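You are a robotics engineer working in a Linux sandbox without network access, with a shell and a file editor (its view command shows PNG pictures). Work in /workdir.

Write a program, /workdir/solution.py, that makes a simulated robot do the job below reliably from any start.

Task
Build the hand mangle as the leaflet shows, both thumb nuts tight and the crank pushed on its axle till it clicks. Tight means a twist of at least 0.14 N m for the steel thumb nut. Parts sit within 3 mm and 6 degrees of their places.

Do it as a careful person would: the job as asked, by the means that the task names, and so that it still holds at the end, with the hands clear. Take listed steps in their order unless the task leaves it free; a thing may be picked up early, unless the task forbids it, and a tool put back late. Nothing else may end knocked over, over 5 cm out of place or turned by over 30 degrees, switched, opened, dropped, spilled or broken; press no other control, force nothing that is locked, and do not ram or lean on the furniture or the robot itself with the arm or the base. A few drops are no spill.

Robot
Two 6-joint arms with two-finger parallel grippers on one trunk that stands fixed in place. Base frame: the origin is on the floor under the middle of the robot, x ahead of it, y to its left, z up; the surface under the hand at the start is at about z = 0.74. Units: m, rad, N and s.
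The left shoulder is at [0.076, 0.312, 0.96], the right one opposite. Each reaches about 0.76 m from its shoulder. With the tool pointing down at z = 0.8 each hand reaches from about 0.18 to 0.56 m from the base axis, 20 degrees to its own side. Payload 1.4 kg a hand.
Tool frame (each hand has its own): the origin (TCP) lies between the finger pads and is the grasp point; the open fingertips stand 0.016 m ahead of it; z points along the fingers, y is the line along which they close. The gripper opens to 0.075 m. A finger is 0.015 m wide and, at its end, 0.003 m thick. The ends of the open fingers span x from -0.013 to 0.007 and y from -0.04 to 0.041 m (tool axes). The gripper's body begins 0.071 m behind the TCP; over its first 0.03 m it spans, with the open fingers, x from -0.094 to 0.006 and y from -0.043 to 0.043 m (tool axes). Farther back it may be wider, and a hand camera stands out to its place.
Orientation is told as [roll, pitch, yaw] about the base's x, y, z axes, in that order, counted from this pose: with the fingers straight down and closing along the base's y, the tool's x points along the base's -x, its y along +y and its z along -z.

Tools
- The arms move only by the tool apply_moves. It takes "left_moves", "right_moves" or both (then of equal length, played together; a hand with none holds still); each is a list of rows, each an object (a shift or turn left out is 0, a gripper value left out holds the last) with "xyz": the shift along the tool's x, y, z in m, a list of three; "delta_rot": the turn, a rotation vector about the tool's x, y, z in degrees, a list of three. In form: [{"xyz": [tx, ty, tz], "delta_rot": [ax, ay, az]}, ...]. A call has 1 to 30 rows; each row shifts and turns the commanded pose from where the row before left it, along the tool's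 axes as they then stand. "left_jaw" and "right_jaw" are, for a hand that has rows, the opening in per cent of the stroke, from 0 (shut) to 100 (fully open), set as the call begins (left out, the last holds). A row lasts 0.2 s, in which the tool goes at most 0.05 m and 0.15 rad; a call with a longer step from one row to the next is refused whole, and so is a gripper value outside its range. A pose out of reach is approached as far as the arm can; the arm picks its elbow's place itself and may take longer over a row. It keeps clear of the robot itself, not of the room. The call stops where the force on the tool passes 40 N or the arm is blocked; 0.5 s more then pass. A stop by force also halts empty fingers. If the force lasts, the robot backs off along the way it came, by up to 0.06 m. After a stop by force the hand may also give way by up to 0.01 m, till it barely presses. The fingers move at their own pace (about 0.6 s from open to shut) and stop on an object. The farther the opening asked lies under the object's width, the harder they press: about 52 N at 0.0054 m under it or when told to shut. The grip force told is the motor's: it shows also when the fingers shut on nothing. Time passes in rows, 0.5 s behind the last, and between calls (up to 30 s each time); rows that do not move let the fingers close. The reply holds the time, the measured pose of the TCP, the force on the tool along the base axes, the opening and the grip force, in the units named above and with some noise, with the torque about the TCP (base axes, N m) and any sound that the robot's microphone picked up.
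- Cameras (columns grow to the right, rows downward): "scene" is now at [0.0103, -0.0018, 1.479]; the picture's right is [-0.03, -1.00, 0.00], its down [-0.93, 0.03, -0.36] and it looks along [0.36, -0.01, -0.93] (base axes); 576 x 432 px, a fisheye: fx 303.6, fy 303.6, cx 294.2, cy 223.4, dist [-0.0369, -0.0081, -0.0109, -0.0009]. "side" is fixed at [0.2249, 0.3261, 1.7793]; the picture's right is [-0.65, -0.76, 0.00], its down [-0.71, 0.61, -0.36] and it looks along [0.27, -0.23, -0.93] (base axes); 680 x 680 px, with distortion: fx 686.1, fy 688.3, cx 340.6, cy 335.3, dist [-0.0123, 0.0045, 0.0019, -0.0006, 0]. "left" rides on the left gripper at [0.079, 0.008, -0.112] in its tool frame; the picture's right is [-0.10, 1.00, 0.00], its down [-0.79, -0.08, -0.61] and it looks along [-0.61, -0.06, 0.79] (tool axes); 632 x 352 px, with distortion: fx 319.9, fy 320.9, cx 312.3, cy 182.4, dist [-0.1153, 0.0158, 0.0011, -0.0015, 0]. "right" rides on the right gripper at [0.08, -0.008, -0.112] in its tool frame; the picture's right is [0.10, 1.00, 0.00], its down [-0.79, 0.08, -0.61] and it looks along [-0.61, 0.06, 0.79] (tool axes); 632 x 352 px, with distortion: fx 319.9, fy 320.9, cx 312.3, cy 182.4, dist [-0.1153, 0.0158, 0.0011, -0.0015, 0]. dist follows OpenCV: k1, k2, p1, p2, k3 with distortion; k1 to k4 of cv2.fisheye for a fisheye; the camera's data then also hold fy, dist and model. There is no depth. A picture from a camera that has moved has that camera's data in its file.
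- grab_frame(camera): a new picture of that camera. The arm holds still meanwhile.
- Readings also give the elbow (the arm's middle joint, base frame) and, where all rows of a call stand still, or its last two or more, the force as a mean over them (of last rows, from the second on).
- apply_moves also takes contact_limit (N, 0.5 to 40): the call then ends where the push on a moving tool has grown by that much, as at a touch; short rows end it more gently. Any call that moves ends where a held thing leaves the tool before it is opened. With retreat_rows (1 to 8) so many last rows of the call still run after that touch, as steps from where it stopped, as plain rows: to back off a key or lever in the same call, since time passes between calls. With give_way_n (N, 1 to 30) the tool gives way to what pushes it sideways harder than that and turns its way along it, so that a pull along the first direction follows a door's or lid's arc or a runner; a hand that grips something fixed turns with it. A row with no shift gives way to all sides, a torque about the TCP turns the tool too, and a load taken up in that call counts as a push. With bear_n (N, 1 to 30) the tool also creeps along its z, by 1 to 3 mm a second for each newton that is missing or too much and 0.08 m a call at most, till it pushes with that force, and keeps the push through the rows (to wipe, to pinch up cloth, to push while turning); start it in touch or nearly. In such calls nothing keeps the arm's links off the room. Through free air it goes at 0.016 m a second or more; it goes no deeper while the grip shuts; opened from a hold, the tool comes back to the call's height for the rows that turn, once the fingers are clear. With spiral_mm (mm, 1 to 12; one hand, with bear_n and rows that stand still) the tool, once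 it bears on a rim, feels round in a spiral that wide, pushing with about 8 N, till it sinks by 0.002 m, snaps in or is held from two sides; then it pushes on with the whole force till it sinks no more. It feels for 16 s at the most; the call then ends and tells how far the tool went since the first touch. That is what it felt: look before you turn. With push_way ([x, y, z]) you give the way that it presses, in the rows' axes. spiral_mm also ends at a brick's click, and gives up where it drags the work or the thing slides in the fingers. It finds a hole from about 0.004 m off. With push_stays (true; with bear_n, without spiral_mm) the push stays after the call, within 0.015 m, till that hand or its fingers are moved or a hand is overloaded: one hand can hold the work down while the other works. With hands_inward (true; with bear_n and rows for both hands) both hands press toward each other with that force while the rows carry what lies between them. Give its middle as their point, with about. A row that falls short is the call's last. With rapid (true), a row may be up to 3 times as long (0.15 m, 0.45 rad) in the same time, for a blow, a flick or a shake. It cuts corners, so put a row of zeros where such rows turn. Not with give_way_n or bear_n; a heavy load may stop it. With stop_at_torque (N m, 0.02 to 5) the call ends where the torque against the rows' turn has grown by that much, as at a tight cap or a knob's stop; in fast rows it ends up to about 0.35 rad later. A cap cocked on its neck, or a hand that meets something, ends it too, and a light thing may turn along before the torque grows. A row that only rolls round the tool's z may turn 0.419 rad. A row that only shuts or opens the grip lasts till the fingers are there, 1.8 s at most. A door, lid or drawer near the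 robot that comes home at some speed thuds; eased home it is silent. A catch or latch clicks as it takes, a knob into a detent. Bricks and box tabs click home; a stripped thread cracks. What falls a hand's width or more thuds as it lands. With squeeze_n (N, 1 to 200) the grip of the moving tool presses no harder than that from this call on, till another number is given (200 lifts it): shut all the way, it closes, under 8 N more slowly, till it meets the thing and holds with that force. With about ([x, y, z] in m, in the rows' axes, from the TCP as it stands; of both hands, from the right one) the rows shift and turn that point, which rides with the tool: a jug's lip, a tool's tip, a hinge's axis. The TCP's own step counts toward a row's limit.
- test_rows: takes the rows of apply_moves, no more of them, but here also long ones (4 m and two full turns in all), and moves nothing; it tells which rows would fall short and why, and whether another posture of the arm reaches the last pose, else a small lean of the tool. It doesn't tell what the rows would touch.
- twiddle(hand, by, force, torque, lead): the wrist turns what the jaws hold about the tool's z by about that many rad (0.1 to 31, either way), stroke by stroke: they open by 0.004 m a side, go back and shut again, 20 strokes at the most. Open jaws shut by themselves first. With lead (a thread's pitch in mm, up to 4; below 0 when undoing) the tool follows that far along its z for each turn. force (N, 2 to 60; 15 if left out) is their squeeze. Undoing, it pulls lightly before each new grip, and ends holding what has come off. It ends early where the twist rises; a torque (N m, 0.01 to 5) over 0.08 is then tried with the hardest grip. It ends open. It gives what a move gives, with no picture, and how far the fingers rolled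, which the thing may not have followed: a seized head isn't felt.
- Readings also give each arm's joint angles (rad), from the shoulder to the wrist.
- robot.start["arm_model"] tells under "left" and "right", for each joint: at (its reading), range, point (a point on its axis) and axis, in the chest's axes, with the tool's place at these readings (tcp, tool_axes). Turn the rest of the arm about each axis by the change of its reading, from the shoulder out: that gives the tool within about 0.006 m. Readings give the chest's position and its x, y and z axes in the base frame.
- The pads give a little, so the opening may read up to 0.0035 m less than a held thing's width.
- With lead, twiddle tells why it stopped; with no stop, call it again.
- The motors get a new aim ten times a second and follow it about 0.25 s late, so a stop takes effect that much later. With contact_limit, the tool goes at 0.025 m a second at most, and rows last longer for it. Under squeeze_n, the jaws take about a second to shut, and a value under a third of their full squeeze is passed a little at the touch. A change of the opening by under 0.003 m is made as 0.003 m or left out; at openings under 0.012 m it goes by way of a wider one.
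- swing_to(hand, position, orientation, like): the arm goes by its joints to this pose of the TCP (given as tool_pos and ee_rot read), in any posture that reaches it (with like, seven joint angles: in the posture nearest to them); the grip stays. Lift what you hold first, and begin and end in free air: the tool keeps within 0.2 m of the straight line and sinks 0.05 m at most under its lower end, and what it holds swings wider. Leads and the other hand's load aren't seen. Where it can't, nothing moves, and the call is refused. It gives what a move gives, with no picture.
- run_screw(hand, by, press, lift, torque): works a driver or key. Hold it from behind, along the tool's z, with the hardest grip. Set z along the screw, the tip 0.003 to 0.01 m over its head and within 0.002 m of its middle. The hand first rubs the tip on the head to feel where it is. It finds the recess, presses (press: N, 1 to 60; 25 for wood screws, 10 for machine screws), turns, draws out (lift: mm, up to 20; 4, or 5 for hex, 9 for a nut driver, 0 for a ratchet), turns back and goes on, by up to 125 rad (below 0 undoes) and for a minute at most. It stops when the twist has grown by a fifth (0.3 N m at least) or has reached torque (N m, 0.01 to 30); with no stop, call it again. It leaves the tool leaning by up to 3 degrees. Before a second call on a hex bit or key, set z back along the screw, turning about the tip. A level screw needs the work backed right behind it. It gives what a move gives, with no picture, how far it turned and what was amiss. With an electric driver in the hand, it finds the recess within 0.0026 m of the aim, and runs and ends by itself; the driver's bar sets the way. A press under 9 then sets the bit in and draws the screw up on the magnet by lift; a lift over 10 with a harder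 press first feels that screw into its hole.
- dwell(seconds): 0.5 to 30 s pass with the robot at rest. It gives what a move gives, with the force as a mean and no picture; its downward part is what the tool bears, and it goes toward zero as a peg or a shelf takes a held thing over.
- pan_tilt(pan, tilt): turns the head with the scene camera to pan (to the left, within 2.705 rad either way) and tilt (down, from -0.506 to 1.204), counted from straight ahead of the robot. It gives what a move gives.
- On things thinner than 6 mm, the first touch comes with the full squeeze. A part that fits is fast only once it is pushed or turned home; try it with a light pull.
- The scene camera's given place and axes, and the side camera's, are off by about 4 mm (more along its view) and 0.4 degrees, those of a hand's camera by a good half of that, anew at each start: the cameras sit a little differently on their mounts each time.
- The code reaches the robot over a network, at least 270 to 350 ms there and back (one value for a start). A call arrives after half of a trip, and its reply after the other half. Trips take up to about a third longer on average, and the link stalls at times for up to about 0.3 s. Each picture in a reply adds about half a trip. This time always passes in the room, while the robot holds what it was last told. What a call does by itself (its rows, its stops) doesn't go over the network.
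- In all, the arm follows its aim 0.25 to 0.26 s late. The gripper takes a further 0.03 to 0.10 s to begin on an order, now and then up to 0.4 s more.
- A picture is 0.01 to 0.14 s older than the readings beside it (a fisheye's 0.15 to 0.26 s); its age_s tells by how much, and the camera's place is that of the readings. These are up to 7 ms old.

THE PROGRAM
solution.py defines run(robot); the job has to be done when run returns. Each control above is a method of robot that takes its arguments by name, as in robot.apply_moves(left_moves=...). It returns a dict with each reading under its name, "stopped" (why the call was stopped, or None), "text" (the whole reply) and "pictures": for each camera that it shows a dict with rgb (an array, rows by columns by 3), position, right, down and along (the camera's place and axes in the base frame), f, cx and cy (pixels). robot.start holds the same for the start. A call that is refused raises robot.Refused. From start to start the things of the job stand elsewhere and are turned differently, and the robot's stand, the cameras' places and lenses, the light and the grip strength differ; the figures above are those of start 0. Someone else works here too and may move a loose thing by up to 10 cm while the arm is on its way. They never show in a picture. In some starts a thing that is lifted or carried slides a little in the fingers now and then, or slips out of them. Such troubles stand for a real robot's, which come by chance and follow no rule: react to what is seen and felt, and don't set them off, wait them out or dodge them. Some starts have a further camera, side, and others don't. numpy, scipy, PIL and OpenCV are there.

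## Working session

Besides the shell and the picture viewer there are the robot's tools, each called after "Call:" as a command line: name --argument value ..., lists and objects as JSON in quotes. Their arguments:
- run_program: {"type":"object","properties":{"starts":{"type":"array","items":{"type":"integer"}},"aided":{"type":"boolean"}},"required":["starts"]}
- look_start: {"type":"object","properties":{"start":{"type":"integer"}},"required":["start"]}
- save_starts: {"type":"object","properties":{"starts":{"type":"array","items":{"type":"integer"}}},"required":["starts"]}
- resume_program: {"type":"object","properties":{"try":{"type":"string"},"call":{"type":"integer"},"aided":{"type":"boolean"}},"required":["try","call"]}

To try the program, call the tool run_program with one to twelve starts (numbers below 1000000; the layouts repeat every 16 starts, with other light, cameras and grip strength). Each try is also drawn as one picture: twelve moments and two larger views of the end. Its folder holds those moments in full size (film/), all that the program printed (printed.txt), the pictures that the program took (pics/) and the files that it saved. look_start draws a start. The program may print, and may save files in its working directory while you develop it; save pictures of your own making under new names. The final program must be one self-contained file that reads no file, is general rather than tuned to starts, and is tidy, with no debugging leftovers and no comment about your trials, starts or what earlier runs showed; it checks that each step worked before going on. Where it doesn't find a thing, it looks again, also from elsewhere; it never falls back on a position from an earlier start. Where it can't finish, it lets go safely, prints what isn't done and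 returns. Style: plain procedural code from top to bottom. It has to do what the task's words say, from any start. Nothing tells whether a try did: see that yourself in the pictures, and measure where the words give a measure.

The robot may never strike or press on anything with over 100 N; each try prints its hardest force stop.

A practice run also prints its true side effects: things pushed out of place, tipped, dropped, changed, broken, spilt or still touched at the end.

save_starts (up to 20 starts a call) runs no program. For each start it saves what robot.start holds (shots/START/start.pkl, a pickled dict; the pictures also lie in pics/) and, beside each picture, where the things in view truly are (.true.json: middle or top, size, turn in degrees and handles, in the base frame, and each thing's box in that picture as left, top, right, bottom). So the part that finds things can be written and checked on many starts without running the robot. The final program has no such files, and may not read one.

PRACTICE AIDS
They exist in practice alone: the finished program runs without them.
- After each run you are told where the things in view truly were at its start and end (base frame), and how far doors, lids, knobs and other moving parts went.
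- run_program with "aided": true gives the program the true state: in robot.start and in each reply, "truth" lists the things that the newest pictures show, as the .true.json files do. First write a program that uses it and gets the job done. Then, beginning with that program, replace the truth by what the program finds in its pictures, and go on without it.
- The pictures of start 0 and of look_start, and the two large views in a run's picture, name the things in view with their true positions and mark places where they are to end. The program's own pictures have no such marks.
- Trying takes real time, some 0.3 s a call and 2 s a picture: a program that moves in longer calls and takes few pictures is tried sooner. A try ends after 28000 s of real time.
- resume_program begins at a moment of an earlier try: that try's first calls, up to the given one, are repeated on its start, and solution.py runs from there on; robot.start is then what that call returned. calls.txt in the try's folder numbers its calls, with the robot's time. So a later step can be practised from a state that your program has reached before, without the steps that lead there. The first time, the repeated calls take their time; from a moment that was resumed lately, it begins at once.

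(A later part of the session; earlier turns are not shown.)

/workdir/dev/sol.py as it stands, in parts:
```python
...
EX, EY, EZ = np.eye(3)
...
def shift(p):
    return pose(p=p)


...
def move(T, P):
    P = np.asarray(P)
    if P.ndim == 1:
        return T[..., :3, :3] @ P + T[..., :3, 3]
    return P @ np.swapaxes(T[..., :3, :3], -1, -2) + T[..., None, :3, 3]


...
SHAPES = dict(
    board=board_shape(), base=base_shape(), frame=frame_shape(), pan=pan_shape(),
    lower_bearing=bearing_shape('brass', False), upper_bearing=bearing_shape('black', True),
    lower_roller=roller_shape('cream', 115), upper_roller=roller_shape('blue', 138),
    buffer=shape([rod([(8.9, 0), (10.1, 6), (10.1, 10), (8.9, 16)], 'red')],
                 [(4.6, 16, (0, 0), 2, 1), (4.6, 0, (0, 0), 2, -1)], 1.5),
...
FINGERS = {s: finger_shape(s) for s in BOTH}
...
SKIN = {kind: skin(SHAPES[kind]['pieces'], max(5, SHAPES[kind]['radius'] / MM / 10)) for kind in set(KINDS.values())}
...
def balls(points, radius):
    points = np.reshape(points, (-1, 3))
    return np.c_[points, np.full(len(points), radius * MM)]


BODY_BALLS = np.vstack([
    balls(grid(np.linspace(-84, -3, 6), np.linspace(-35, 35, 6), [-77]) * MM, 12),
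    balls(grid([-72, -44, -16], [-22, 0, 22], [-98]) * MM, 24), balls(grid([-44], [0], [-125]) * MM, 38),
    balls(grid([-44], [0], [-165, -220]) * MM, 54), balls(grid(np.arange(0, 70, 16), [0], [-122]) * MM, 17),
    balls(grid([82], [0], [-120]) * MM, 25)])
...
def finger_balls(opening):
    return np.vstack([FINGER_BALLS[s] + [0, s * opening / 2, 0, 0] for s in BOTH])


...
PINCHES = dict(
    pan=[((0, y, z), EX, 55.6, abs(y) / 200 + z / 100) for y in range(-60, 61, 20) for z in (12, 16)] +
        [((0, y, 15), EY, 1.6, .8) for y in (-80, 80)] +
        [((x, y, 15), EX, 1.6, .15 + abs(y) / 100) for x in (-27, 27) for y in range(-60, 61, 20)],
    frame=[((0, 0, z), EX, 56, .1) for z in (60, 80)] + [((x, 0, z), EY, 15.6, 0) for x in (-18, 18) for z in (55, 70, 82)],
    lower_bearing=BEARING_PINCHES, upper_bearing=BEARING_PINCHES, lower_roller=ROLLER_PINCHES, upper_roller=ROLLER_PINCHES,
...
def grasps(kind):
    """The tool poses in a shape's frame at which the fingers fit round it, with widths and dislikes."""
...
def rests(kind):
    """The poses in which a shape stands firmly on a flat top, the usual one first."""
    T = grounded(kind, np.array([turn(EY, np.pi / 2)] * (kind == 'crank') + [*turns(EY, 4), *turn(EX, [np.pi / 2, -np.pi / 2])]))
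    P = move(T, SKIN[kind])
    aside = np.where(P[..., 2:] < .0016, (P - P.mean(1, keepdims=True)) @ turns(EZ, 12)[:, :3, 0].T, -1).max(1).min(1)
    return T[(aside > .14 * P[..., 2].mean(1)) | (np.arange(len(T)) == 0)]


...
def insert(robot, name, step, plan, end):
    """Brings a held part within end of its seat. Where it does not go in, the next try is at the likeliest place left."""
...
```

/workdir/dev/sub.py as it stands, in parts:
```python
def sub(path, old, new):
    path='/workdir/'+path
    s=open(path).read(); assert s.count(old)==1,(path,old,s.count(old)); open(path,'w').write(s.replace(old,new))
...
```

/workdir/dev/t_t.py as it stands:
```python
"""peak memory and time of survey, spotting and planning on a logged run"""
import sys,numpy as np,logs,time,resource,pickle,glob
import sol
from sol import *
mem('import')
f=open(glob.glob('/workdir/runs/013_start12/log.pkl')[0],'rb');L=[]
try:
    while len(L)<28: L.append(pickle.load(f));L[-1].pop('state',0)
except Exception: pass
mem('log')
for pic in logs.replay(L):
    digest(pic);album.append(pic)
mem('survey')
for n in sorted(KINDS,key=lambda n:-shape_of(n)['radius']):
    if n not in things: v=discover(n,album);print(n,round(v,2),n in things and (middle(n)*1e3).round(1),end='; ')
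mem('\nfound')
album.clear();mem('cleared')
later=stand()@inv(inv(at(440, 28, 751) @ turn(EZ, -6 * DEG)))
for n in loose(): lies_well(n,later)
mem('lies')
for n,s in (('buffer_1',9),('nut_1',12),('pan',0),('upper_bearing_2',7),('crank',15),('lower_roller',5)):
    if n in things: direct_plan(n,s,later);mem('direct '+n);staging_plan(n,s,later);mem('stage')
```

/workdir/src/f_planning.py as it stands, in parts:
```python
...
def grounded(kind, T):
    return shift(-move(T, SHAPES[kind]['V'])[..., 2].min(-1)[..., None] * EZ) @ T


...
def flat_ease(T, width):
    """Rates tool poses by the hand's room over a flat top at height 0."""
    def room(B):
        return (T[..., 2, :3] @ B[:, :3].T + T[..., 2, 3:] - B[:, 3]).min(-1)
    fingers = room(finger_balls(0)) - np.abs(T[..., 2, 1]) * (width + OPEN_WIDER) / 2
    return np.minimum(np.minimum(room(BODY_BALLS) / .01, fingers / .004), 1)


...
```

```bash
cd /workdir && cat src/d_spotting.py; cat mk; cd dev && timeout 500 python3 t_t.py
```

```text
# ---------------------------------------------------------------- spotting things by colour and outline

# Red over green, blue over green and brightness, as logarithms against the board's brown: mean and spread.
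COLOURS = dict(
    brown=((0, 0, -.1), (.07, .09, .4)), wood=((-.05, -.14, .5), (.09, .1, .3)), red=((.78, 0, 0), (.2, .16, .6)),
    brass=((.15, -.75, 0), (.16, .27, .6)), black=((-.19, .16, -.9), (.09, .09, .4)),
    steel=((-.24, .18, .4), (.09, .09, .6)), grey=((-.25, .2, .2), (.09, .09, .4)),
    cream=((-.23, .08, .85), (.08, .09, .25)),
    blue=((-.65, .6, 0), (.2, .2, .6)), green=((-.72, -.08, -.3), (.2, .15, .6)))
ON_FLAT = np.array([1, 1, .05, .05, .05, 1])
BEARINGS = unit(np.random.default_rng(0).normal(size=(6000, 3)))
BEARINGS = BEARINGS[peaks(np.zeros(len(BEARINGS)), BEARINGS, .17, 400)]
templates = {}


def evenly(weights, count):
    total = np.cumsum(weights)
    return np.searchsorted(total, (np.arange(count) + .5) / count * total[-1])


def template(kind):
    """For each bearing: points on the shape's visible edges, on its main colour and just around it, with directions."""
    if kind not in templates:
        body, rng, rows = SHAPES[kind], np.random.default_rng(0), []
        colour, E = body['pieces'][0]['colour'], body['edges']
        faces = np.concatenate([c['faces'] for c in body['pieces'] if c['colour'] == colour])
        normals = np.cross(faces[:, 1] - faces[:, 0], faces[:, 2] - faces[:, 0])
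        chosen = evenly(np.linalg.norm(normals, axis=1), 400)
        surface, normals = np.einsum('ni,nij->nj', rng.dirichlet([1, 1, 1], 400), faces[chosen]), unit(normals[chosen])
        normals *= np.sign(outside(body['pieces'], surface + 1e-4 * normals))[:, None]
        cloud = rng.choice(SKIN[kind], 300) + rng.normal(size=(300, 3)) * 4 * MM
        for eye in body['mid'] + .25 * BEARINGS:
            posed = [(body, shift(-eye))]
            i = facing_edges(body, eye)
            i = i[~hidden(E[i, :3] - eye, posed)]
            i = i[evenly(edge_weight(E[i], eye) * E[i, 14] * np.linalg.norm(np.cross(E[i, 3:6], unit(E[i, :3] - eye)), axis=1), 56)]
            j = evenly(~hidden(surface - eye, posed) * np.abs(normals @ unit(eye - body['mid'])) + 1e-9, 16)
            rows.append(np.vstack([E[i, :3], surface[j], cloud[evenly(~hidden(3 * (cloud - eye), posed), 16)],
                                   E[i, 3:6], unit(E[i, 6:9] + E[i, 9:12]), normals[j]]))
        H = ConvexHull(body['V'])
        sides = np.diff(H.points[H.simplices], axis=1)
        area = np.linalg.norm(np.cross(sides[:, 0], sides[:, 1]), axis=1)
        templates[kind] = dict(points=np.array(rows, np.float32), colour=colour, feet=H.equations[evenly(area, 200), :3],
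                               skin=skin(body['pieces'], max(3, body['radius'] / MM / 8)))
    return templates[kind]


def tint(pic, colour):
    """How likely each pixel is to have that colour rather than the board's or the table's."""
    if 'shades' not in pic:
        r, g, b = np.log(cv2.GaussianBlur(np.float32(pic['rgb']), (0, 0), .8) + 10).transpose(2, 0, 1)
        shades = np.dstack([r - g, b - g, (r + g + b) / 3])
        C = move(inv(camera(pic)), grid(np.arange(-240, 95, 10), np.arange(-375, 355, 10), [0]) * MM)
        C = C[in_picture(pic, C)]
        C = C[~hidden(C, bodies(pic).values())]
        if len(C) > 20:
            world['brown'] = np.median(sample(shades, project(pic, C)), axis=0)
        pic['shades'] = np.float16(shades - world['brown'])
    shades, likely = np.float32(pic['shades']), {}
    for name in {colour, 'brown', 'wood'}:
        mean, sigma = np.float32(COLOURS[name])
        likely[name] = np.exp(np.square(shades - mean) @ (-.5 / sigma ** 2))
    return likely[colour] / (sum(likely.values()) + .02)


def ground_spots(pic):
    """Every other pixel, where its ray meets the work's level, how far off, and whether a part could lie there."""
    if 'spots' not in pic:
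        rows, columns = pic['rgb'].shape[:2]
        uv, view = grid(np.arange(0, rows, 2), np.arange(0, columns, 2))[:, ::-1], camera(pic)
        C = np.c_[(uv - [pic['cx'], pic['cy']]) / pic['f'], np.ones(len(uv))]
        for _ in range(6):
            C[:, :2] += (uv - project(pic, C)) / pic['f']
        depth = (view[2, 3] - .01) / np.maximum(-C @ view[2, :3], 1e-3)
        spots = move(view, C * depth[:, None])
        possible = (np.abs(move(inv(table()), spots)[:, :2] + [.025, 0]) < [.285, .56]).all(1) & (depth < .5)
        possible &= ~hidden(C * depth[:, None], [(dict(pieces=[LEAFLET]), inv(view) @ table())])
        on_board = ground_gaps(move(view, C * (depth * view[2, 3] / (view[2, 3] - .01))[:, None])) < .005
        masks = [cv2.resize(np.uint8(mask.reshape(-1, columns // 2)), (columns, rows)) for mask in (possible, on_board)]
        pic['spots'] = np.int16(uv), np.float32(spots), np.float32(depth), *masks
    return pic['spots']


def unclaimed(pic, colour, but, lying=True):
    """Two maps of a colour's tint where no known shape accounts for it; the second also leaves out the table's."""
    claimed = np.zeros(pic['rgb'].shape[:2], np.uint8)
    alike = dict(steel=('grey', 'cream', 'black'), grey=('steel', 'cream', 'black'), brass=('wood',)).get(colour, ()) + (colour,)
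    for name, (body, M) in bodies(pic).items():
        for c in body['pieces'] if name != but and name not in lost() else ():
            C = move(M, np.vstack([c['V'], c['faces'].mean(1)]))
            if (c['colour'] in alike or name == 'palm' or name in FINGER_NAMES) and C[:, 2].min() > 0:
                cv2.fillConvexPoly(claimed, cv2.convexHull(project(pic, C).clip(-4000, 4000).astype(np.int32)), 1)
    possible, on_board = ground_spots(pic)[3:]
    tinted = tint(pic, colour) * (possible if lying else 1) * (127 - 102 * cv2.dilate(claimed, np.ones((5, 5))))
    return np.pad(np.uint8([tinted, tinted * (on_board if colour == 'wood' else 1)]), ((0, 0), (1, 1), (1, 1)))


def posed_template(pic, kind, M):
    """For poses M in the camera's frame: the template's points, its edges' directions and the points' weights."""
    M = M.astype(np.float32)
    rows = template(kind)['points'][((inv(M)[:, :3, 3] - SHAPES[kind]['mid']) @ BEARINGS.T).argmax(1)]
    rows = rows @ M[:, :3, :3].transpose(0, 2, 1)
    return rows[:, :88] + M[:, None, :3, 3], rows[:, 88:144], lit(rows[:, 144:] @ pic['up'])


def likeness(pic, kind, M, colours, width):
    """For poses M in the camera's frame: how well edges are found, and the colour within and around the shape."""
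    C, along, weights = posed_template(pic, kind, M)
    normal = (along * C[:, :56, 2:] - C[:, :56] * along[..., 2:])[..., 1::-1] * np.float32([1, -1])
    uv = project(pic, C)
    return (support(widened(pic, width), direction_bins(normal), uv[:, :56], weights[:, :56] if template(kind)['colour'] in GLOSSY else None),
            support(colours, 0, uv[:, 56:72], weights[:, 56:]), support(colours, 1, uv[:, 72:]))


def ground_gaps(P):
    """The height of points over table, board or base."""
    x, y = P[..., 0] / MM, P[..., 1] / MM
    on_board = (x > BOARD_X[0]) & (x < BOARD_X[1]) & (y > BOARD_Y[0]) & (y < BOARD_Y[1])
    return P[..., 2] - np.where((x > -75) & (x < 44) & (np.abs(y) < 129), BASE_TOP, np.where(on_board, 0, TABLE_Z)) * MM


def settled(kind, T, eye, points):
    """The poses T moved along the line of sight until they rest on the ground."""
    sight = move(T, SHAPES[kind]['mid']) - eye
    for _ in range(2):
        T = shift(sight * (ground_gaps(move(T, points)).min(1) / np.maximum(-sight[:, 2], .02)).clip(-.5, .5)[:, None]) @ T
    return T


def wobble(kind, T):
    """How far a pose is from resting on points all round its middle (m)."""
    P = move(T, template(kind)['skin'])
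    gaps, aside = ground_gaps(P), (P - P.mean(0)) @ turns(EZ, 12)[:, :3, 0].T
    return (np.abs(gaps)[:, None] + .5 * np.maximum(-aside, 0)).min(0).max()


def usual_foot(kind):
    return EX if kind == 'crank' else -EZ


def usualness(kind, T, flat):
    return flat * np.where(T[..., 2, :3] @ usual_foot(kind) < -.99, .12, .05)


def scattered(pic, kind, colours, count, rng):
    """Resting poses drawn where the picture has the shape's colour, and which of them lie flat."""
    body = SHAPES[kind]
    uv, spots, depth = ground_spots(pic)[:3]
    blobs = np.stack([cv2.blur((.4 * colours[0] + .6 * colours[1]) / 127, (size, size)) for size in (9, 15, 25, 41)])
    weight = blobs[np.digitize(min(body['radius'], .02) * pic['f'] / depth, (12, 20, 32)), uv[:, 1] + 1, uv[:, 0] + 1]
    if weight.max() < .25:
        return None, None
    spots = spots[evenly((weight * (weight > .2)) ** 3 * np.minimum(depth, .5) ** 2, count)]
    flat = rng.random(count) < (.35 if body['radius'] < .03 else .9)
    feet = np.where(flat[:, None], rng.choice(template(kind)['feet'], count), unit(rng.normal(size=(count, 3))))
    feet[flat & (rng.random(count) < .5)] = usual_foot(kind)
    axis = unit(np.cross(feet, -EZ) + 1e-9 * EX)
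    R = turn(EZ, rng.uniform(0, 2 * np.pi, count)) @ spin(axis * np.arccos(-feet[:, 2:].clip(-1, 1)))
    anchor = rng.choice(SKIN[kind], count) if body['radius'] > .03 else body['mid']
    return shift(spots) @ R @ shift(-anchor), flat


def bred(pic, kind, view, T, freedom, colours, rng, resting):
    """Breeds poses, each free along the axes it is given in, toward those that look like the picture."""
    body = SHAPES[kind]
    points = template(kind)['skin']
    points = points[ConvexHull(points).vertices][:60] if resting else None
    for width in (11, 9, 7, 5, 5, 3):
        T = settled(kind, T, view[:3, 3], points) if resting else T
        edges, within, around = np.hstack([likeness(pic, kind, batch, colours, width)
                                           for batch in np.array_split(inv(view) @ T, len(T) // 500 + 1)])
        score = edges + .4 * within - .3 * around + .4 * usualness(kind, T, freedom[:, 3] == 0)
        mids, size = move(T, body['mid']), body['radius']
        best = peaks(score, np.c_[mids / size, T[:, :3, 2], np.abs(T[:, :3, 0]), freedom[:, 3]], width / 40, 24)
        if width > 3:
            best = np.repeat(best, 50)
            step = width / 3 * np.linalg.norm(mids[best] - view[:3, 3], axis=1)[:, None] / pic['f']
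            x = rng.normal(size=(len(best), 6)) * step * np.r_[1, 1, 1, np.ones(3) * 1.5 / size] * freedom[best]
            x[::50] = 0
            T, freedom = shift(mids[best]) @ twist(x) @ shift(-mids[best]) @ T[best], freedom[best]
    return T[best[:8]], freedom[best[:8]]


def judged(pic, name, M, doubt, colours):
    """Fits a thing from the guess M. Returns the pose, a rating (about 1 if it is there) and that rating's weight."""
    kind, others = KINDS[name], {key: item for key, item in bodies(pic).items() if key not in (name, *lost())}
    M, match, amount = fit_one(pic, SHAPES[kind], M, doubt, others)
    C, along, weights = (part[0] for part in posed_template(pic, kind, M[None]))
    uv, clear = project(pic, C), in_picture(pic, C) & ~hidden(C * .97, others.values())
    within = support(colours, 0, uv[56:72], weights[56:] * clear[56:72] + 1e-3)
    around = support(colours, 1, uv[72:], clear[72:] + 1e-3)
    return M, match + .4 * within - .3 * around, clear[:56].mean() ** 2 * min(np.sqrt(amount / 60), 1.5)


def spot(pic, name, colours):
    """The likeliest resting places of a thing in a picture: (rating, pose, spread, bonus for a likely pose)."""
    kind, view, rng = KINDS[name], camera(pic), np.random.default_rng(0)
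    T, flat = scattered(pic, kind, colours, 14000, rng)
    if T is None:
        return []
    found = []
    for T, freedom in zip(*bred(pic, kind, view, T, np.where(flat[:, None], [1, 1, 0, 0, 0, 1], 1.), colours, rng, True)):
        flat = freedom[3] == 0
        sigma = spread(2, 2 / SHAPES[kind]['radius']) * (ON_FLAT if flat else 1)
        M, rating, weight = judged(pic, name, inv(view) @ T, own_doubt(kind, T, sigma), colours)
        T = settled(kind, (view @ M)[None], view[:3, 3], template(kind)['skin'])[0]
        bonus = usualness(kind, T, flat) - np.clip(30 * (wobble(kind, T) - .0015), 0, .15)
        found.append(((rating + bonus - .7) * weight, T, sigma, bonus))
    return found


def discover(name, pictures):
    """Takes a thing to lie where the pictures speak for it most, if anywhere. Returns the weight of their word."""
    kind, options = KINDS[name], []
    things.pop(name, None)
    colours = [unclaimed(pic, template(kind)['colour'], name) for pic in pictures]
    for pic, tinted in zip(pictures, colours):
        if name not in pic:
            pic[name] = spot(pic, name, tinted)
        options += [option for option in pic[name] if option[0] > -.05]
    others = [(shape_of(other), own_pose(other)) for other, thing in things.items() if not thing['hand']]
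    options = [option for option in options if clearance(option[1], balls(SKIN[kind], 0), others, .001) > -.004]
    if not options:
        return 0
    places = np.array([np.r_[move(T, SHAPES[kind]['mid']) * 50, T[:3, 2], np.abs(T[:3, 0])] for rating, T, sigma, bonus in options])
    votes = []
    for i in peaks(np.array([option[0] for option in options]), places, .12, 10):
        rating, T, sigma, bonus = options[i]
        fits = [judged(pic, name, inv(camera(pic)) @ T, own_doubt(kind, T, sigma / 2), tinted) for pic, tinted in zip(pictures, colours)]
        votes.append((sum((rating + bonus - .7) * weight for M, rating, weight in fits), T, sigma))
    vote, T, sigma = max(votes, key=lambda option: option[0])
    if vote > .05:
        put(name, T, sigma)
    return vote


def retrace(pic, name, sigma, least=.15):
    """Searches round a thing's believed pose for a better one, if enough of it is in view.
    Returns its rating and that rating's weight."""
    kind, thing, rng = KINDS[name], things[name], np.random.default_rng(0)
    colours, T = unclaimed(pic, template(kind)['colour'], name, False), own_pose(name)
    view = T @ inv(bodies(pic)[name][1])
    M, rating, weight = judged(pic, name, inv(view) @ T, own_doubt(kind, T, spread(.3, 3)), colours)
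    if weight < least:
        return rating, weight
    mid = move(T, SHAPES[kind]['mid'])
    trials = about(mid, twist(rng.normal(size=(5000, 6)) * sigma)) @ T
    freedom = np.tile(sigma / np.repeat([sigma[:3].max(), sigma[3:].max()], 3), (len(trials), 1))
    for guess in bred(pic, kind, view, trials, freedom, colours, rng, False)[0][:4]:
        fit = judged(pic, name, inv(view) @ guess, own_doubt(kind, guess, sigma / 4), colours)
        if fit[1] > max(rating + .08, .55) and fit[2] > .6 * weight:
            M, rating, weight = fit
            put(name, view @ M, sigma / 5, thing['hand'], thing['seat'])
    return rating, weight


def loose():
    return [name for name, thing in things.items() if not thing['hand'] and thing['seat'] is None and name != 'base']


def look(robot, hand):
    """Takes a picture with a hand and learns from it. A loose thing that is not where it was is sought, or forgotten."""
    pic = digest(take_picture(robot, hand))
    if pic['sound']:
        album[:] = album[-11:] + [pic]
        for name in loose():
            match, amount = pic['matches'].get(name, (1, 0))
            if match < .45 and amount > 12:
                rating, weight = retrace(pic, name, spread(4, 4 / shape_of(name)['radius']) * ON_FLAT, .35)
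                if rating < .65 and weight > .5:
                    album[:], T = [pic], own_pose(name)
                    if discover(name, album) < .2:
                        put(name, T, spread(2, 2 / shape_of(name)['radius']) * ON_FLAT)
                        if rating < .45:
                            del things[name]
    return pic


#!/bin/bash
# ./mk [dev files...]: solution.py = src/*.py (+ dev files); dev/sol.py = src only, for offline tests
cd /workdir
cat src/*.py > dev/sol.py
cat src/*.py "$@" > solution.py
python3 -m py_compile solution.py && wc -l solution.py
import peak 127 now 89 t 2.3
log peak 127 now 98 t 2.3
survey peak 157 now 157 t 8.6
pan 1.25 [  42.2 -376.8    9. ]; apron 1.59 [-1.000e-01 -2.551e+02  2.790e+01]; crank 2.1 [-136.6 -240.4   11.9]; upper_bearing_1 2.34 [-249.   -59.5   13.9]; upper_bearing_2 1.22 [-264.8   55.1    7.8]; lower_bearing_1 2.1 [-198.2  179.     9.4]; lower_bearing_2 1.62 [-246.5  190.     9.4]; nut_1 0.78 [-142.  -348.     8.5]; nut_2 0.68 [-211.1 -345.7    8.5]; buffer_1 2.89 [-133.1   95.7    8. ]; buffer_2 0.58 [-169.8 -400.8   -0.9]; 
found peak 362 now 324 t 58.8
cleared peak 362 now 324 t 58.9
lies peak 362 now 325 t 63.7
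direct buffer_1 peak 362 now 325 t 65.3
stage peak 362 now 326 t 68.2
direct nut_1 peak 362 now 326 t 68.4
stage peak 362 now 326 t 69.7
direct pan peak 362 now 326 t 70.3
stage peak 362 now 326 t 71.2
direct upper_bearing_2 peak 362 now 326 t 71.9
stage peak 597 now 327 t 76.0
direct crank peak 597 now 327 t 76.6
stage peak 597 now 328 t 78.8
direct lower_roller peak 597 now 328 t 80.6
stage peak 597 now 328 t 82.6
```

```bash
cd /workdir/dev && cat > /tmp/m.py <<'E'
import sys; sys.path.insert(0,'/workdir/dev')
import numpy as np, tracemalloc, sol
from sol import *
print({k:len(v) for k,v in SKIN.items()}, len(finger_balls(0)), len(BODY_BALLS))
for k in PINCHES: print(k, len(grasps(k)[0]), len(rests(k)) if k!='board' else 0, len(SHAPES[k]['V']))
E
python3 /tmp/m.py; free -m
```

```text
{'nut': 75, 'lower_bearing': 178, 'apron': 369, 'lower_roller': 152, 'frame': 456, 'buffer': 74, 'crank': 392, 'base': 384, 'bar': 210, 'upper_bearing': 190, 'pan': 229, 'upper_roller': 128} 400 54
pan 1092 4 40
frame 510 6 24
lower_bearing 1296 6 68
upper_bearing 1296 6 152
lower_roller 328 1 224
upper_roller 304 1 224
buffer 288 6 112
bar 660 4 8
nut 216 3 112
apron 2216 2 16
crank 309 4 148
board 171 0 152
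               total        used        free      shared  buff/cache   available
Mem:            3984         342        3511          13         351        3642
Swap:              0           0           0
```

```bash
cd /workdir/dev && cat > /tmp/e.py <<'E'
from sub import *
sub('../src/f_planning.py',"fingers = room(finger_balls(0)) -","fingers = room(balls([finger['V'] for finger in FINGERS.values()], 0)) -")
E
cat sub.py; PYTHONPATH=. python3 /tmp/e.py; cd ..; ./mk dev/harness.py dev/x_second.py; cd dev; timeout 500 python3 t_t.py | tail -12
```

```text
def sub(path, old, new):
    path='/workdir/'+path
    s=open(path).read(); assert s.count(old)==1,(path,old,s.count(old)); open(path,'w').write(s.replace(old,new))
def cut(path, first, upto, new):
    """replace from the text first up to (not including) the text upto"""
    path='/workdir/'+path
    s=open(path).read(); assert s.count(first)==1,(path,first,s.count(first)); a=s.index(first); b=s.index(upto,a+1) if upto else len(s); open(path,'w').write(s[:a]+new+s[b:])
2352 solution.py
direct buffer_1 peak 364 now 328 t 65.4
stage peak 364 now 328 t 68.0
direct nut_1 peak 364 now 328 t 68.2
stage peak 364 now 328 t 69.5
direct pan peak 364 now 329 t 69.9
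stage peak 364 now 329 t 70.7
direct upper_bearing_2 peak 364 now 329 t 71.3
stage peak 599 now 330 t 75.1
direct crank peak 599 now 330 t 75.7
stage peak 599 now 330 t 77.9
direct lower_roller peak 599 now 330 t 79.9
stage peak 599 now 330 t 81.9Traceback (most recent call last):
  File "/tmp/e.py", line 2, in <module>
    sub('../src/f_planning.py',"fingers = room(finger_balls(0)) -","fingers = room(balls([finger['V'] for finger in FINGERS.values()], 0)) -")
    ~~~^^^^^^^^^^^^^^^^^^^^^^^^^^^^^^^^^^^^^^^^^^^^^^^^^^^^^^^^^^^^^^^^^^^^^^^^^^^^^^^^^^^^^^^^^^^^^^^^^^^^^^^^^^^^^^^^^^^^^^^^^^^^^^^^^^^^^^^
  File "/workdir/dev/sub.py", line 3, in sub
    s=open(path).read(); assert s.count(old)==1,(path,old,s.count(old)); open(path,'w').write(s.replace(old,new))
      ~~~~^^^^^^
FileNotFoundError: [Errno 2] No such file or directory: '/workdir/../src/f_planning.py'
```

```bash
cd /workdir/dev && sed -i "s#'../src#'src#" /tmp/e.py; PYTHONPATH=. python3 /tmp/e.py; cd ..; ./mk dev/harness.py dev/x_second.py; cd dev; timeout 500 python3 t_t.py | tail -6
```

```text
2352 solution.py
direct upper_bearing_2 peak 356 now 321 t 68.1
stage peak 591 now 322 t 71.5
direct crank peak 591 now 322 t 72.1
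stage peak 591 now 322 t 74.2
direct lower_roller peak 591 now 322 t 76.1
stage peak 591 now 322 t 78.1
```

```bash
cd /workdir/dev && cat > /tmp/e.py <<'E'
from sub import *
sub('src/f_planning.py',"return shift(-move(T, SHAPES[kind]['V'])[..., 2].min(-1)[..., None] * EZ) @ T","return shift(-((T[..., 2, :3] @ SHAPES[kind]['V'].T).min(-1) + T[..., 2, 3])[..., None] * EZ) @ T")
E
PYTHONPATH=. python3 /tmp/e.py; cd ..; ./mk dev/harness.py dev/x_second.py; cd dev; timeout 500 python3 t_t.py | tail -6
```

```text
2352 solution.py
direct upper_bearing_2 peak 362 now 326 t 72.6
stage peak 362 now 327 t 76.4
direct crank peak 362 now 327 t 77.0
stage peak 362 now 328 t 79.1
direct lower_roller peak 362 now 328 t 80.9
stage peak 362 now 328 t 83.0
```

Call:
run_program --starts '[1,2,3,5,7,12]' --aided true

```text
start 1: the program ran to its end; ended at 723 s after 316 calls; force stops 0; side effects: mangle upper is still touched; picture: runs/014_start1/film.png
truly, at the start (base frame, m): drip pan middle [0.595, -0.365, 0.76], turned 0.0 degrees; side frame middle [0.65, 0.165, 0.798], turned 0.0 degrees; lower bearing middle [0.333, 0.089, 0.756], turned 104.0 degrees; upper bearing middle [0.524, 0.193, 0.765], turned 47.0 degrees; rubber buffer middle [0.428, -0.345, 0.759], turned 119.0 degrees; side frame middle [0.575, 0.165, 0.798], turned 0.0 degrees; lower bearing middle [0.484, 0.047, 0.76], turned -165.0 degrees; upper bearing middle [0.347, -0.155, 0.765], turned -168.0 degrees; rubber buffer middle [0.654, -0.435, 0.748], turned 138.0 degrees; lower roller middle [0.53, 0.311, 0.768], turned -90.0 degrees; upper roller middle [0.519, 0.247, 0.768], turned -90.0 degrees; pressure bar middle [0.405, -0.04, 0.766], turned -90.0 degrees; feed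 apron middle [0.592, -0.233, 0.779], turned 163.0 degrees; steel thumb nut middle [0.466, -0.399, 0.759], turned -27.0 degrees; steel thumb nut middle [0.428, -0.19, 0.759], turned -26.0 degrees; mangle crank middle [0.458, -0.27, 0.763], turned -90.0 degrees
truly, at the end (base frame, m): drip pan middle [0.446, 0.024, 0.785], turned 82.0 degrees; side frame middle [0.434, -0.072, 0.82], turned 83.0 degrees; lower bearing middle [0.456, 0.122, 0.804], turned 83.0 degrees; upper bearing middle [0.4, 0.255, 0.765], turned 40.0 degrees; rubber buffer middle [0.242, -0.268, 0.759], turned 113.0 degrees; side frame middle [0.456, 0.121, 0.82], turned -96.0 degrees; lower bearing middle [0.434, -0.071, 0.804], turned -97.0 degrees; upper bearing middle [0.215, -0.217, 0.765], turned 173.0 degrees; rubber buffer middle [0.32, -0.133, 0.759], turned -134.0 degrees; lower roller middle [0.445, 0.026, 0.815], turned 173.0 degrees; upper roller middle [0.423, 0.015, 0.88], turned -11.0 degrees; pressure bar middle [0.254, 0.037, 0.766], turned -97.0 degrees; feed apron middle [0.418, -0.176, 0.779], turned 156.0 degrees; steel thumb nut middle [0.273, -0.326, 0.759], turned -33.0 degrees; steel thumb nut middle [0.26, -0.114, 0.759], turned -33.0 degrees; mangle crank middle [0.28, -0.197, 0.763], turned -97.0 degrees

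start 2: the program ran to its end; ended at 2027 s after 906 calls; force stops 0; side effects: mangle nut1 on the floor; mangle high0 is still touched; picture: runs/014_start2/film.png
truly, at the start (base frame, m): drip pan middle [0.689, -0.38, 0.76], turned -26.0 degrees; side frame middle [0.65, 0.165, 0.798], turned 0.0 degrees; lower bearing middle [0.334, 0.143, 0.755], turned -99.0 degrees; upper bearing middle [0.329, -0.043, 0.758], turned 8.0 degrees; rubber buffer middle [0.477, 0.081, 0.759], turned -118.0 degrees; side frame middle [0.575, 0.165, 0.798], turned 0.0 degrees; lower bearing middle [0.355, 0.223, 0.76], turned -58.0 degrees; upper bearing middle [0.332, -0.092, 0.759], turned 53.0 degrees; rubber buffer middle [0.536, -0.414, 0.759], turned -135.0 degrees; lower roller middle [0.53, 0.311, 0.768], turned -90.0 degrees; upper roller middle [0.519, 0.247, 0.768], turned -90.0 degrees; pressure bar middle [0.405, -0.04, 0.766], turned -90.0 degrees; feed apron middle [0.595, -0.285, 0.779], turned 0.0 degrees; steel thumb nut middle [0.405, -0.342, 0.759], turned 61.0 degrees; steel thumb nut middle [0.328, -0.31, 0.752], turned 94.0 degrees; mangle crank middle [0.458, -0.27, 0.763], turned -90.0 degrees
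truly, at the end (base frame, m): drip pan middle [0.445, 0.019, 0.785], turned 83.0 degrees; side frame middle [0.433, -0.074, 0.82], turned 83.0 degrees; lower bearing middle [0.457, 0.118, 0.804], turned -97.0 degrees; upper bearing middle [0.448, 0.122, 0.881], turned 82.0 degrees; rubber buffer middle [0.34, 0.146, 0.759], turned -125.0 degrees; side frame middle [0.458, 0.118, 0.82], turned -97.0 degrees; lower bearing middle [0.433, -0.075, 0.804], turned 83.0 degrees; upper bearing middle [0.272, -0.292, 0.765], turned 53.0 degrees; rubber buffer middle [0.214, -0.219, 0.759], turned 3.0 degrees; lower roller middle [0.445, 0.021, 0.815], turned 173.0 degrees; upper roller middle [0.445, 0.015, 0.849], turned -7.0 degrees; pressure bar middle [0.255, 0.034, 0.766], turned -96.0 degrees; feed apron middle [0.289, -0.13, 0.779], turned -6.0 degrees; steel thumb nut middle [0.221, -0.266, 0.759], turned 54.0 degrees; steel thumb nut middle [0.507, -0.322, 0.013], turned 75.0 degrees; mangle crank middle [0.281, -0.201, 0.763], turned -96.0 degrees

start 3: the program ran to its end; ended at 1097 s after 398 calls; force stops 0; side effects: none; picture: runs/014_start3/film.png
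truly, at the start (base frame, m): drip pan middle [0.511, -0.351, 0.76], turned 99.0 degrees; side frame middle [0.6, 0.215, 0.798], turned 0.0 degrees; lower bearing middle [0.485, 0.204, 0.76], turned 82.0 degrees; upper bearing middle [0.422, 0.239, 0.765], turned -62.0 degrees; rubber buffer middle [0.296, 0.078, 0.759], turned 68.0 degrees; side frame middle [0.525, 0.215, 0.798], turned 0.0 degrees; lower bearing middle [0.312, 0.323, 0.76], turned -64.0 degrees; upper bearing middle [0.438, 0.067, 0.765], turned -130.0 degrees; rubber buffer middle [0.266, -0.149, 0.748], turned 68.0 degrees; lower roller middle [0.48, 0.361, 0.768], turned -90.0 degrees; upper roller middle [0.469, 0.297, 0.768], turned -90.0 degrees; pressure bar middle [0.355, 0.01, 0.766], turned -90.0 degrees; feed apron middle [0.642, -0.292, 0.779], turned 41.0 degrees; steel thumb nut middle [0.391, -0.349, 0.759], turned 50.0 degrees; steel thumb nut middle [0.47, -0.156, 0.759], turned -5.0 degrees; mangle crank middle [0.408, -0.22, 0.763], turned -90.0 degrees
truly, at the end (base frame, m): drip pan middle [0.447, 0.15, 0.795], turned -94.0 degrees; side frame middle [0.429, 0.051, 0.824], turned 85.0 degrees; lower bearing middle [0.402, 0.212, 0.76], turned 76.0 degrees; upper bearing middle [0.34, 0.252, 0.765], turned -71.0 degrees; rubber buffer middle [0.26, 0.194, 0.759], turned 39.0 degrees; side frame middle [0.444, 0.244, 0.838], turned -94.0 degrees; lower bearing middle [0.266, 0.257, 0.76], turned -36.0 degrees; upper bearing middle [0.33, 0.084, 0.765], turned -122.0 degrees; rubber buffer middle [0.224, -0.126, 0.759], turned 115.0 degrees; lower roller middle [0.415, 0.369, 0.768], turned -96.0 degrees; upper roller middle [0.396, 0.306, 0.768], turned -96.0 degrees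; pressure bar middle [0.252, 0.034, 0.766], turned -96.0 degrees; feed apron middle [0.504, -0.298, 0.779], turned 35.0 degrees; steel thumb nut middle [0.248, -0.327, 0.759], turned 44.0 degrees; steel thumb nut middle [0.348, -0.144, 0.759], turned -11.0 degrees; mangle crank middle [0.279, -0.201, 0.763], turned -96.0 degrees

start 5: the program ran to its end; ended at 1713 s after 568 calls; force stops 0; side effects: mangle board is still touched; mangle apron is still touched; picture: runs/014_start5/film.png
truly, at the start (base frame, m): drip pan middle [0.607, -0.343, 0.76], turned 1.0 degrees; side frame middle [0.6, 0.215, 0.798], turned 0.0 degrees; lower bearing middle [0.393, 0.151, 0.76], turned 9.0 degrees; upper bearing middle [0.368, 0.224, 0.765], turned -7.0 degrees; rubber buffer middle [0.275, -0.304, 0.748], turned 91.0 degrees; side frame middle [0.525, 0.215, 0.798], turned 0.0 degrees; lower bearing middle [0.297, 0.051, 0.76], turned 176.0 degrees; upper bearing middle [0.27, 0.237, 0.754], turned 26.0 degrees; rubber buffer middle [0.377, -0.302, 0.759], turned 47.0 degrees; lower roller middle [0.48, 0.361, 0.768], turned -90.0 degrees; upper roller middle [0.469, 0.297, 0.768], turned -90.0 degrees; pressure bar middle [0.355, 0.01, 0.766], turned -90.0 degrees; feed apron middle [0.545, -0.235, 0.779], turned 0.0 degrees; steel thumb nut middle [0.284, -0.104, 0.751], turned -155.0 degrees; steel thumb nut middle [0.279, -0.167, 0.752], turned -88.0 degrees; mangle crank middle [0.408, -0.22, 0.763], turned -90.0 degrees
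truly, at the end (base frame, m): drip pan middle [0.607, -0.343, 0.76], turned 1.0 degrees; side frame middle [0.6, 0.215, 0.798], turned 0.0 degrees; lower bearing middle [0.393, 0.151, 0.76], turned 9.0 degrees; upper bearing middle [0.368, 0.224, 0.765], turned -7.0 degrees; rubber buffer middle [0.342, -0.215, 0.759], turned -173.0 degrees; side frame middle [0.525, 0.215, 0.798], turned 0.0 degrees; lower bearing middle [0.347, -0.153, 0.76], turned 150.0 degrees; upper bearing middle [0.442, 0.203, 0.765], turned -91.0 degrees; rubber buffer middle [0.373, -0.304, 0.759], turned 51.0 degrees; lower roller middle [0.48, 0.361, 0.768], turned -90.0 degrees; upper roller middle [0.469, 0.297, 0.768], turned -90.0 degrees; pressure bar middle [0.355, 0.01, 0.766], turned -90.0 degrees; feed apron middle [0.525, -0.254, 0.77], turned 0.0 degrees; steel thumb nut middle [0.445, -0.153, 0.759], turned -86.0 degrees; steel thumb nut middle [0.44, -0.309, 0.759], turned 74.0 degrees; mangle crank middle [0.408, -0.22, 0.763], turned -90.0 degrees

start 7: the program ran to its end; ended at 1767 s after 847 calls; force stops 0; side effects: mangle high1 is still touched; picture: runs/014_start7/film.png
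truly, at the start (base frame, m): drip pan middle [0.545, -0.315, 0.76], turned 0.0 degrees; side frame middle [0.6, 0.215, 0.798], turned 0.0 degrees; lower bearing middle [0.415, 0.108, 0.76], turned -150.0 degrees; upper bearing middle [0.413, 0.063, 0.765], turned 91.0 degrees; rubber buffer middle [0.395, -0.128, 0.759], turned -1.0 degrees; side frame middle [0.525, 0.215, 0.798], turned 0.0 degrees; lower bearing middle [0.348, 0.195, 0.76], turned 12.0 degrees; upper bearing middle [0.298, -0.038, 0.765], turned -26.0 degrees; rubber buffer middle [0.341, -0.251, 0.759], turned 14.0 degrees; lower roller middle [0.48, 0.361, 0.768], turned -90.0 degrees; upper roller middle [0.469, 0.297, 0.768], turned -90.0 degrees; pressure bar middle [0.355, 0.01, 0.766], turned -90.0 degrees; feed apron middle [0.545, -0.235, 0.779], turned 0.0 degrees; steel thumb nut middle [0.381, -0.358, 0.759], turned 159.0 degrees; steel thumb nut middle [0.48, -0.183, 0.759], turned -69.0 degrees; mangle crank middle [0.408, -0.22, 0.763], turned -90.0 degrees
truly, at the end (base frame, m): drip pan middle [0.447, 0.023, 0.782], turned 83.0 degrees; side frame middle [0.435, -0.073, 0.82], turned 83.0 degrees; lower bearing middle [0.435, -0.074, 0.804], turned 83.0 degrees; upper bearing middle [0.32, 0.082, 0.765], turned 85.0 degrees; rubber buffer middle [0.28, -0.106, 0.759], turned -8.0 degrees; side frame middle [0.459, 0.119, 0.82], turned -97.0 degrees; lower bearing middle [0.459, 0.12, 0.804], turned 83.0 degrees; upper bearing middle [0.449, 0.109, 0.89], turned 84.0 degrees; rubber buffer middle [0.212, -0.222, 0.759], turned 7.0 degrees; lower roller middle [0.447, 0.021, 0.815], turned 173.0 degrees; upper roller middle [0.447, 0.015, 0.849], turned -7.0 degrees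; pressure bar middle [0.257, 0.036, 0.766], turned -97.0 degrees; feed apron middle [0.324, -0.099, 0.779], turned 83.0 degrees; steel thumb nut middle [0.188, -0.254, 0.759], turned 151.0 degrees; steel thumb nut middle [0.358, -0.171, 0.759], turned -76.0 degrees; mangle crank middle [0.282, -0.199, 0.763], turned -97.0 degrees

start 12: the program ran to its end; ended at 1490 s after 699 calls; force stops 0; side effects: none; picture: runs/014_start12/film.png
truly, at the start (base frame, m): drip pan middle [0.637, -0.307, 0.76], turned -125.0 degrees; side frame middle [0.65, 0.265, 0.798], turned 0.0 degrees; lower bearing middle [0.349, 0.26, 0.76], turned -99.0 degrees; upper bearing middle [0.331, 0.126, 0.759], turned -142.0 degrees; rubber buffer middle [0.462, 0.166, 0.759], turned -99.0 degrees; side frame middle [0.575, 0.265, 0.798], turned 0.0 degrees; lower bearing middle [0.397, 0.249, 0.76], turned -58.0 degrees; upper bearing middle [0.346, 0.011, 0.765], turned 174.0 degrees; rubber buffer middle [0.423, -0.33, 0.749], turned -162.0 degrees; lower roller middle [0.53, 0.411, 0.768], turned -90.0 degrees; upper roller middle [0.519, 0.347, 0.768], turned -90.0 degrees; pressure bar middle [0.405, 0.06, 0.766], turned -90.0 degrees; feed apron middle [0.595, -0.185, 0.779], turned 0.0 degrees; steel thumb nut middle [0.382, -0.275, 0.759], turned 170.0 degrees; steel thumb nut middle [0.452, -0.278, 0.759], turned 120.0 degrees; mangle crank middle [0.458, -0.17, 0.763], turned -90.0 degrees
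truly, at the end (base frame, m): drip pan middle [0.45, 0.027, 0.785], turned -96.0 degrees; side frame middle [0.439, -0.067, 0.82], turned 84.0 degrees; lower bearing middle [0.46, 0.127, 0.804], turned -96.0 degrees; upper bearing middle [0.46, 0.127, 0.865], turned -96.0 degrees; rubber buffer middle [0.327, 0.139, 0.759], turned -105.0 degrees; side frame middle [0.459, 0.126, 0.82], turned -96.0 degrees; lower bearing middle [0.439, -0.068, 0.804], turned 84.0 degrees; upper bearing middle [0.21, -0.202, 0.765], turned 176.0 degrees; rubber buffer middle [0.481, -0.148, 0.759], turned 5.0 degrees; lower roller middle [0.45, 0.031, 0.815], turned 174.0 degrees; upper roller middle [0.447, 0.015, 0.849], turned -6.0 degrees; pressure bar middle [0.26, 0.04, 0.766], turned -96.0 degrees; feed apron middle [0.296, -0.116, 0.764], turned -9.0 degrees; steel thumb nut middle [0.202, -0.292, 0.759], turned 164.0 degrees; steel thumb nut middle [0.271, -0.302, 0.759], turned 115.0 degrees; mangle crank middle [0.287, -0.196, 0.763], turned -97.0 degrees
```

```bash
cd /workdir
cut -c1-230 runs/014_start1/say.txt
```

```text
[25 48s] find pan True [  -2.5 -334.9    9. ] true [   0. -335.    9.] yaw 0.0 tilt 0 est-true [-2.5  0.1  0. ]
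[25 48s] find apron True [  -2.7 -203.    27.9] true [  -3. -203.   28.] yaw 163.0 tilt 0 est-true [ 0.3  0.  -0.1]
[25 48s] find crank True [-137.2 -240.4   11.9] true [-137. -240.   12.] yaw -90.0 tilt 90 est-true [-0.2 -0.4 -0.1]
[25 48s] find upper_bearing_1 True [-70.9 223.1  13.9] true [-71. 223.  14.] yaw 47.0 tilt 0 est-true [ 0.1  0.1 -0.1]
[25 48s] find upper_bearing_2 True [-248.3 -125.    13.9] true [-248. -125.   14.] yaw -168.0 tilt 0 est-true [-0.3  0.  -0.1]
[25 48s] find lower_bearing_1 True [-110.9   77.     9.4] true [-111.   77.    9.] yaw -165.0 tilt 0 est-true [ 0.1 -0.   0.4]
[25 48s] find lower_bearing_2 True [-262.2  118.4    4.7] true [-262.  119.    5.] yaw 104.0 tilt 42 est-true [-0.2 -0.6 -0.3]
[25 48s] find nut_1 True [-166.5 -160.1    8.5] true [-167. -160.    8.] yaw -26.0 tilt 0 est-true [ 0.5 -0.1  0.5]
[25 48s] find nut_2 True [-128.2 -369.4    8.5] true [-129. -369.    8.] yaw -27.0 tilt 0 est-true [ 0.8 -0.4  0.5]
[25 48s] find buffer_1 True [-167.2 -315.6    8. ] true [-167. -315.    8.] yaw 119.0 tilt 0 est-true [-0.2 -0.6  0. ]
[25 48s] find buffer_2 True [  58.8 -405.9   -3. ] true [  59. -405.   -3.] yaw 138.0 tilt 0 est-true [-0.2 -0.9  0. ]
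[25 48s] missing []
[25 48s] STAGE upper_bearing_2 [-248.3 -125.    13.9] up [-0.  0.  1.] ('right', np.float64(6.5), array([-200., -266.,    0.]), array([0., 0., 1.]), 10, 10)
[31 94s]  pick True o 25.3
[39 106s]  laid [-200.5 -267.4   13.9] true [-200. -267.   14.] yaw 180.0 tilt 0 est-true [-0.5 -0.4 -0.1]
[39 106s] STAGE lower_bearing_2 [-262.2  118.4    4.7] up [0.7 0.  0.7] ('left', np.float64(6.3), array([-200.,  150.,    0.]), array([0., 0., 1.]), 22, 20)
[47 134s]  pick True o 25.5
[55 148s]  laid [-199.9  151.     9.4] true [-200.  151.    9.] yaw 30.0 tilt 0 est-true [ 0.1 -0.   0.4]
[55 148s] STAGE buffer_2 [  58.8 -405.9   -3. ] up [-0. -0.  1.] ('right', np.float64(4.6), array([-104., -170.,    0.]), array([0., 0., 1.]), 40, 40)
[64 181s]  pick True o 15.0
[72 197s]  laid [-104.9 -171.3    8. ] true [-105. -171.    8.] yaw -128.0 tilt 0 est-true [ 0.1 -0.3 -0. ]
[72 197s] missing []
[85 234s]  haul [5.8 6.2] [-0.1  0.4  1.1] [ 0.1 -0.4  1.3] [591.1 -27.1   4. ] [32, 43]
[86 236s]  haul [6.4 6.6] [-0.   0.   1.3] [ 0. -0.  1.] [584.5 -25.1 -10.3] [32, 42]
[87 238s]  haul [7.  7.1] [ 0.  -0.   1.4] [-0.  0.  1.] [577.7 -23.  -23.2] [32, 41]
[88 240s]  haul [7.7 7.5] [ 0.  -0.   1.3] [-0.   0.   1.3] [570.9 -20.7 -35.5] [32, 41]
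[89 242s]  haul [8.3 8.1] [-0.   0.   1.4] [ 0.  -0.   1.2] [564.8 -18.  -44.3] [32, 42]
[90 244s]  haul [8.8 8.4] [-0.   0.1  1.3] [ 0.  -0.1  1.1] [556.5 -15.4 -59.3] [32, 41]
[91 246s]  haul [9.2 8.5] [ 0.  -0.1  1.5] [-0.   0.1  1.2] [546.1 -10.9 -70.6] [31, 41]
[92 247s]  haul [9.4 8.7] [-0.   0.1  1.5] [ 0.  -0.1  1. ] [535.2  -6.1 -76.4] [31, 41]
[93 249s]  haul [9.5 8.7] [ 0.  -0.2  1.7] [-0.   0.2  0.9] [522.3  -0.9 -82.8] [30, 40]
[94 251s]  haul [9.6 8.6] [ 0.  -0.2  1.8] [-0.   0.2  0.9] [509.2   3.8 -90.6] [31, 41]
[95 253s]  haul [9.8 8.6] [ 0.  -0.2  2.1] [-0.   0.2  0.9] [497.    8.9 -97. ] [31, 41]
[96 255s]  haul [9.7 8.7] [ 0.  -0.2  1.5] [-0.   0.2  0.6] [482.9  14.4 -96.2] [30, 40]
[97 257s]  haul [9.8 8.5] [ 0.1 -0.3  2. ] [-0.1  0.3  0.5] [ 468.3   19.6 -103.1] [31, 40]
[98 258s]  haul [9.8 8.3] [ 0.  -0.2  1.9] [-0.   0.2  0.6] [ 453.2   24.4 -108.2] [31, 40]
[99 260s]  haul [9.8 8.2] [ 0.  -0.2  1.5] [-0.   0.2  0.5] [ 438.8   27.9 -109.3] [30, 40]
[108 272s] DRAG True 2.825244628883867 [ 441.    26.1  751.7   -0.     0.  -112.3] None [443.8  23.8 751. ]
[109 272s] board [ 443.8   23.8  751.     0.     0.  -122.2]
[109 272s] PLAN 0 pan right score 0.94 w 2 drop 0.0 lean 10 10
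[116 292s]  pick True o 2.2
[118 298s]  retrace pan [6.5 5.4]
[121 303s]  retrace pan [6.  6.4]
[124 308s]  retrace pan [7.  6.7]
[127 313s]  retrace pan [8.1 6.8]
[132 322s]  lined [0. 0. 0.] [ 0.5 -0.8  8.1] 1.0 true [ 4.4 -1.2 46. ] yaw 82.0 tilt 3 est-true [-4.1  0.6 -6.9]
[134 327s]  sink 3.5 [ 0.3 -1.2  2.6] 1.3
[141 339s]  lined [-0.3  0.6  0. ] [ 0.5  0.3 10.7] 0.6 true [ 4.3 -0.3 48. ] yaw 82.0 tilt 3 est-true [-4.   0.6 -6.3]
[143 343s]  sink 0.3 [-1.3  1.1  0.3] 2.0
[147 348s]  retrace pan [7.7 5.5]
[148 348s]  RELEASE pan True 1.6 true [ 2.2  0.5 34. ] yaw 81.0 tilt 5 est-true [-1.8 -0.6 -3. ]
[148 348s] PLAN 1 frame_1 left score 1.27 w 16 drop 0.0 lean 20 20
[155 371s]  pick True o 15.6
[163 386s]  lined [0. 0. 0.] [ -0.6  -0.2 140.5] 0.6 true [  0.3  98.  208. ] yaw -96.0 tilt 0 est-true [-0.9 -1.3  1.5]
[169 400s]  sink 0.1 [-2.7  0.6  0.1] 2.8
[173 405s]  RELEASE frame_1 True 1.0 true [-0.9 98.9 69. ] yaw -96.0 tilt 0 est-true [ 0.2 -1.4 -0.1]
[173 405s] PLAN 2 frame_2 left score 1.22 w 16 drop 0.0 lean 40 40
[179 422s]  pick True o 15.6
[185 435s]  lined [0. 0. 0.] [ -0.7   0.5 140.8] 0.9 true [  0.9 -96.4 209. ] yaw 84.0 tilt 0 est-true [-1.7 -0.4  0.8]
[193 452s]  sink -1.0 [-3.3  0.7 -1. ] 3.4
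[197 457s]  RELEASE frame_2 True 1.0 true [ -0.2 -95.5  69. ] yaw 84.0 tilt 0 est-true [-1.  -1.6  0.3]
[197 457s] PLAN 3 lower_bearing_2 left score 1.14 w 26 drop 0.0 lean 40 40
[203 475s]  pick True o 25.3
[209 486s]  lined [0. 0. 0.] [ 0.4 -0.3 77.6] 0.5 true [ -0.9  98.9 131. ] yaw 83.0 tilt 0 est-true [ 0.4 -1.8 -0. ]
[213 495s]  sink 0.1 [0.  0.  0.1] 0.0
[217 500s]  RELEASE lower_bearing_2 True 1.0 true [-1.8 98.7 53. ] yaw 83.0 tilt 0 est-true [ 1.1 -1.6  0.2]
[217 500s] PLAN 4 lower_bearing_1 left score 0.77 w 26 drop 0.022 lean 50 50
[223 517s]  pick True o 25.5
[229 529s]  lined [0. 0. 0.] [ 0.  -0.4 77.7] 0.5 true [ -1.2 -95.6 131. ] yaw -97.0 tilt 1 est-true [-0.1 -1.9  0.1]
[232 536s]  sink -0.1 [ 0.1 -1.2 21.9] 1.2
[236 541s]  RELEASE lower_bearing_1 True 0.8 true [ -0.2 -95.5  53. ] yaw -99.0 tilt 0 est-true [-1.  -1.7  0.4]
[236 541s] PLAN 5 lower_roller left score 1.28 w 34 drop 0.0 lean 10 14
[242 559s]  pick True o 33.4
[248 572s]  lined [0. 0. 0.] [-0.5 -0.3 59.9] 0.8 true [ -1.8   0.  124. ] yaw 173.0 tilt 91 est-true [ 0.3 -0.3  0.4]
[254 584s]  sink 1.1 [-0.3  0.5  0.1] 0.6
[258 589s]  RELEASE lower_roller True 1.8 true [-1.1  2.1 64. ] yaw 173.0 tilt 90 est-true [-0.1 -1.8  0.5]
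[258 589s] PLAN 6 upper_roller left score 1.17 w 34 drop 0.0 lean 10 31
[265 612s]  pick True o 33.4
[268 621s] Stopped in line_up off course
[279 640s]  laid [-76.7 276.7  16.9] true [-77.2 277.9  17. ] yaw -97.0 tilt 90 est-true [ 0.6 -1.2 -0.1]
[279 640s] freed
[279 640s] PLAN 6 upper_roller left score 1.15 w 34 drop 0.0 lean 10 31
[285 654s]  pick True o 33.4
[290 668s] Stopped in line_up off course
[301 688s]  retrace upper_roller [10.4  5.6]
[301 688s]  laid [-75.3 276.8  16.9] true [-79.2 277.6  17. ] yaw -97.0 tilt 90 est-true [ 3.9 -0.9 -0.1]
[301 688s] freed
[301 688s] PLAN 6 upper_roller left score 1.14 w 34 drop 0.0 lean 10 22
[307 702s]  pick True o 33.4
[316 723s] Stopped in line_up off course
[316 723s] GAVE UP 6
```

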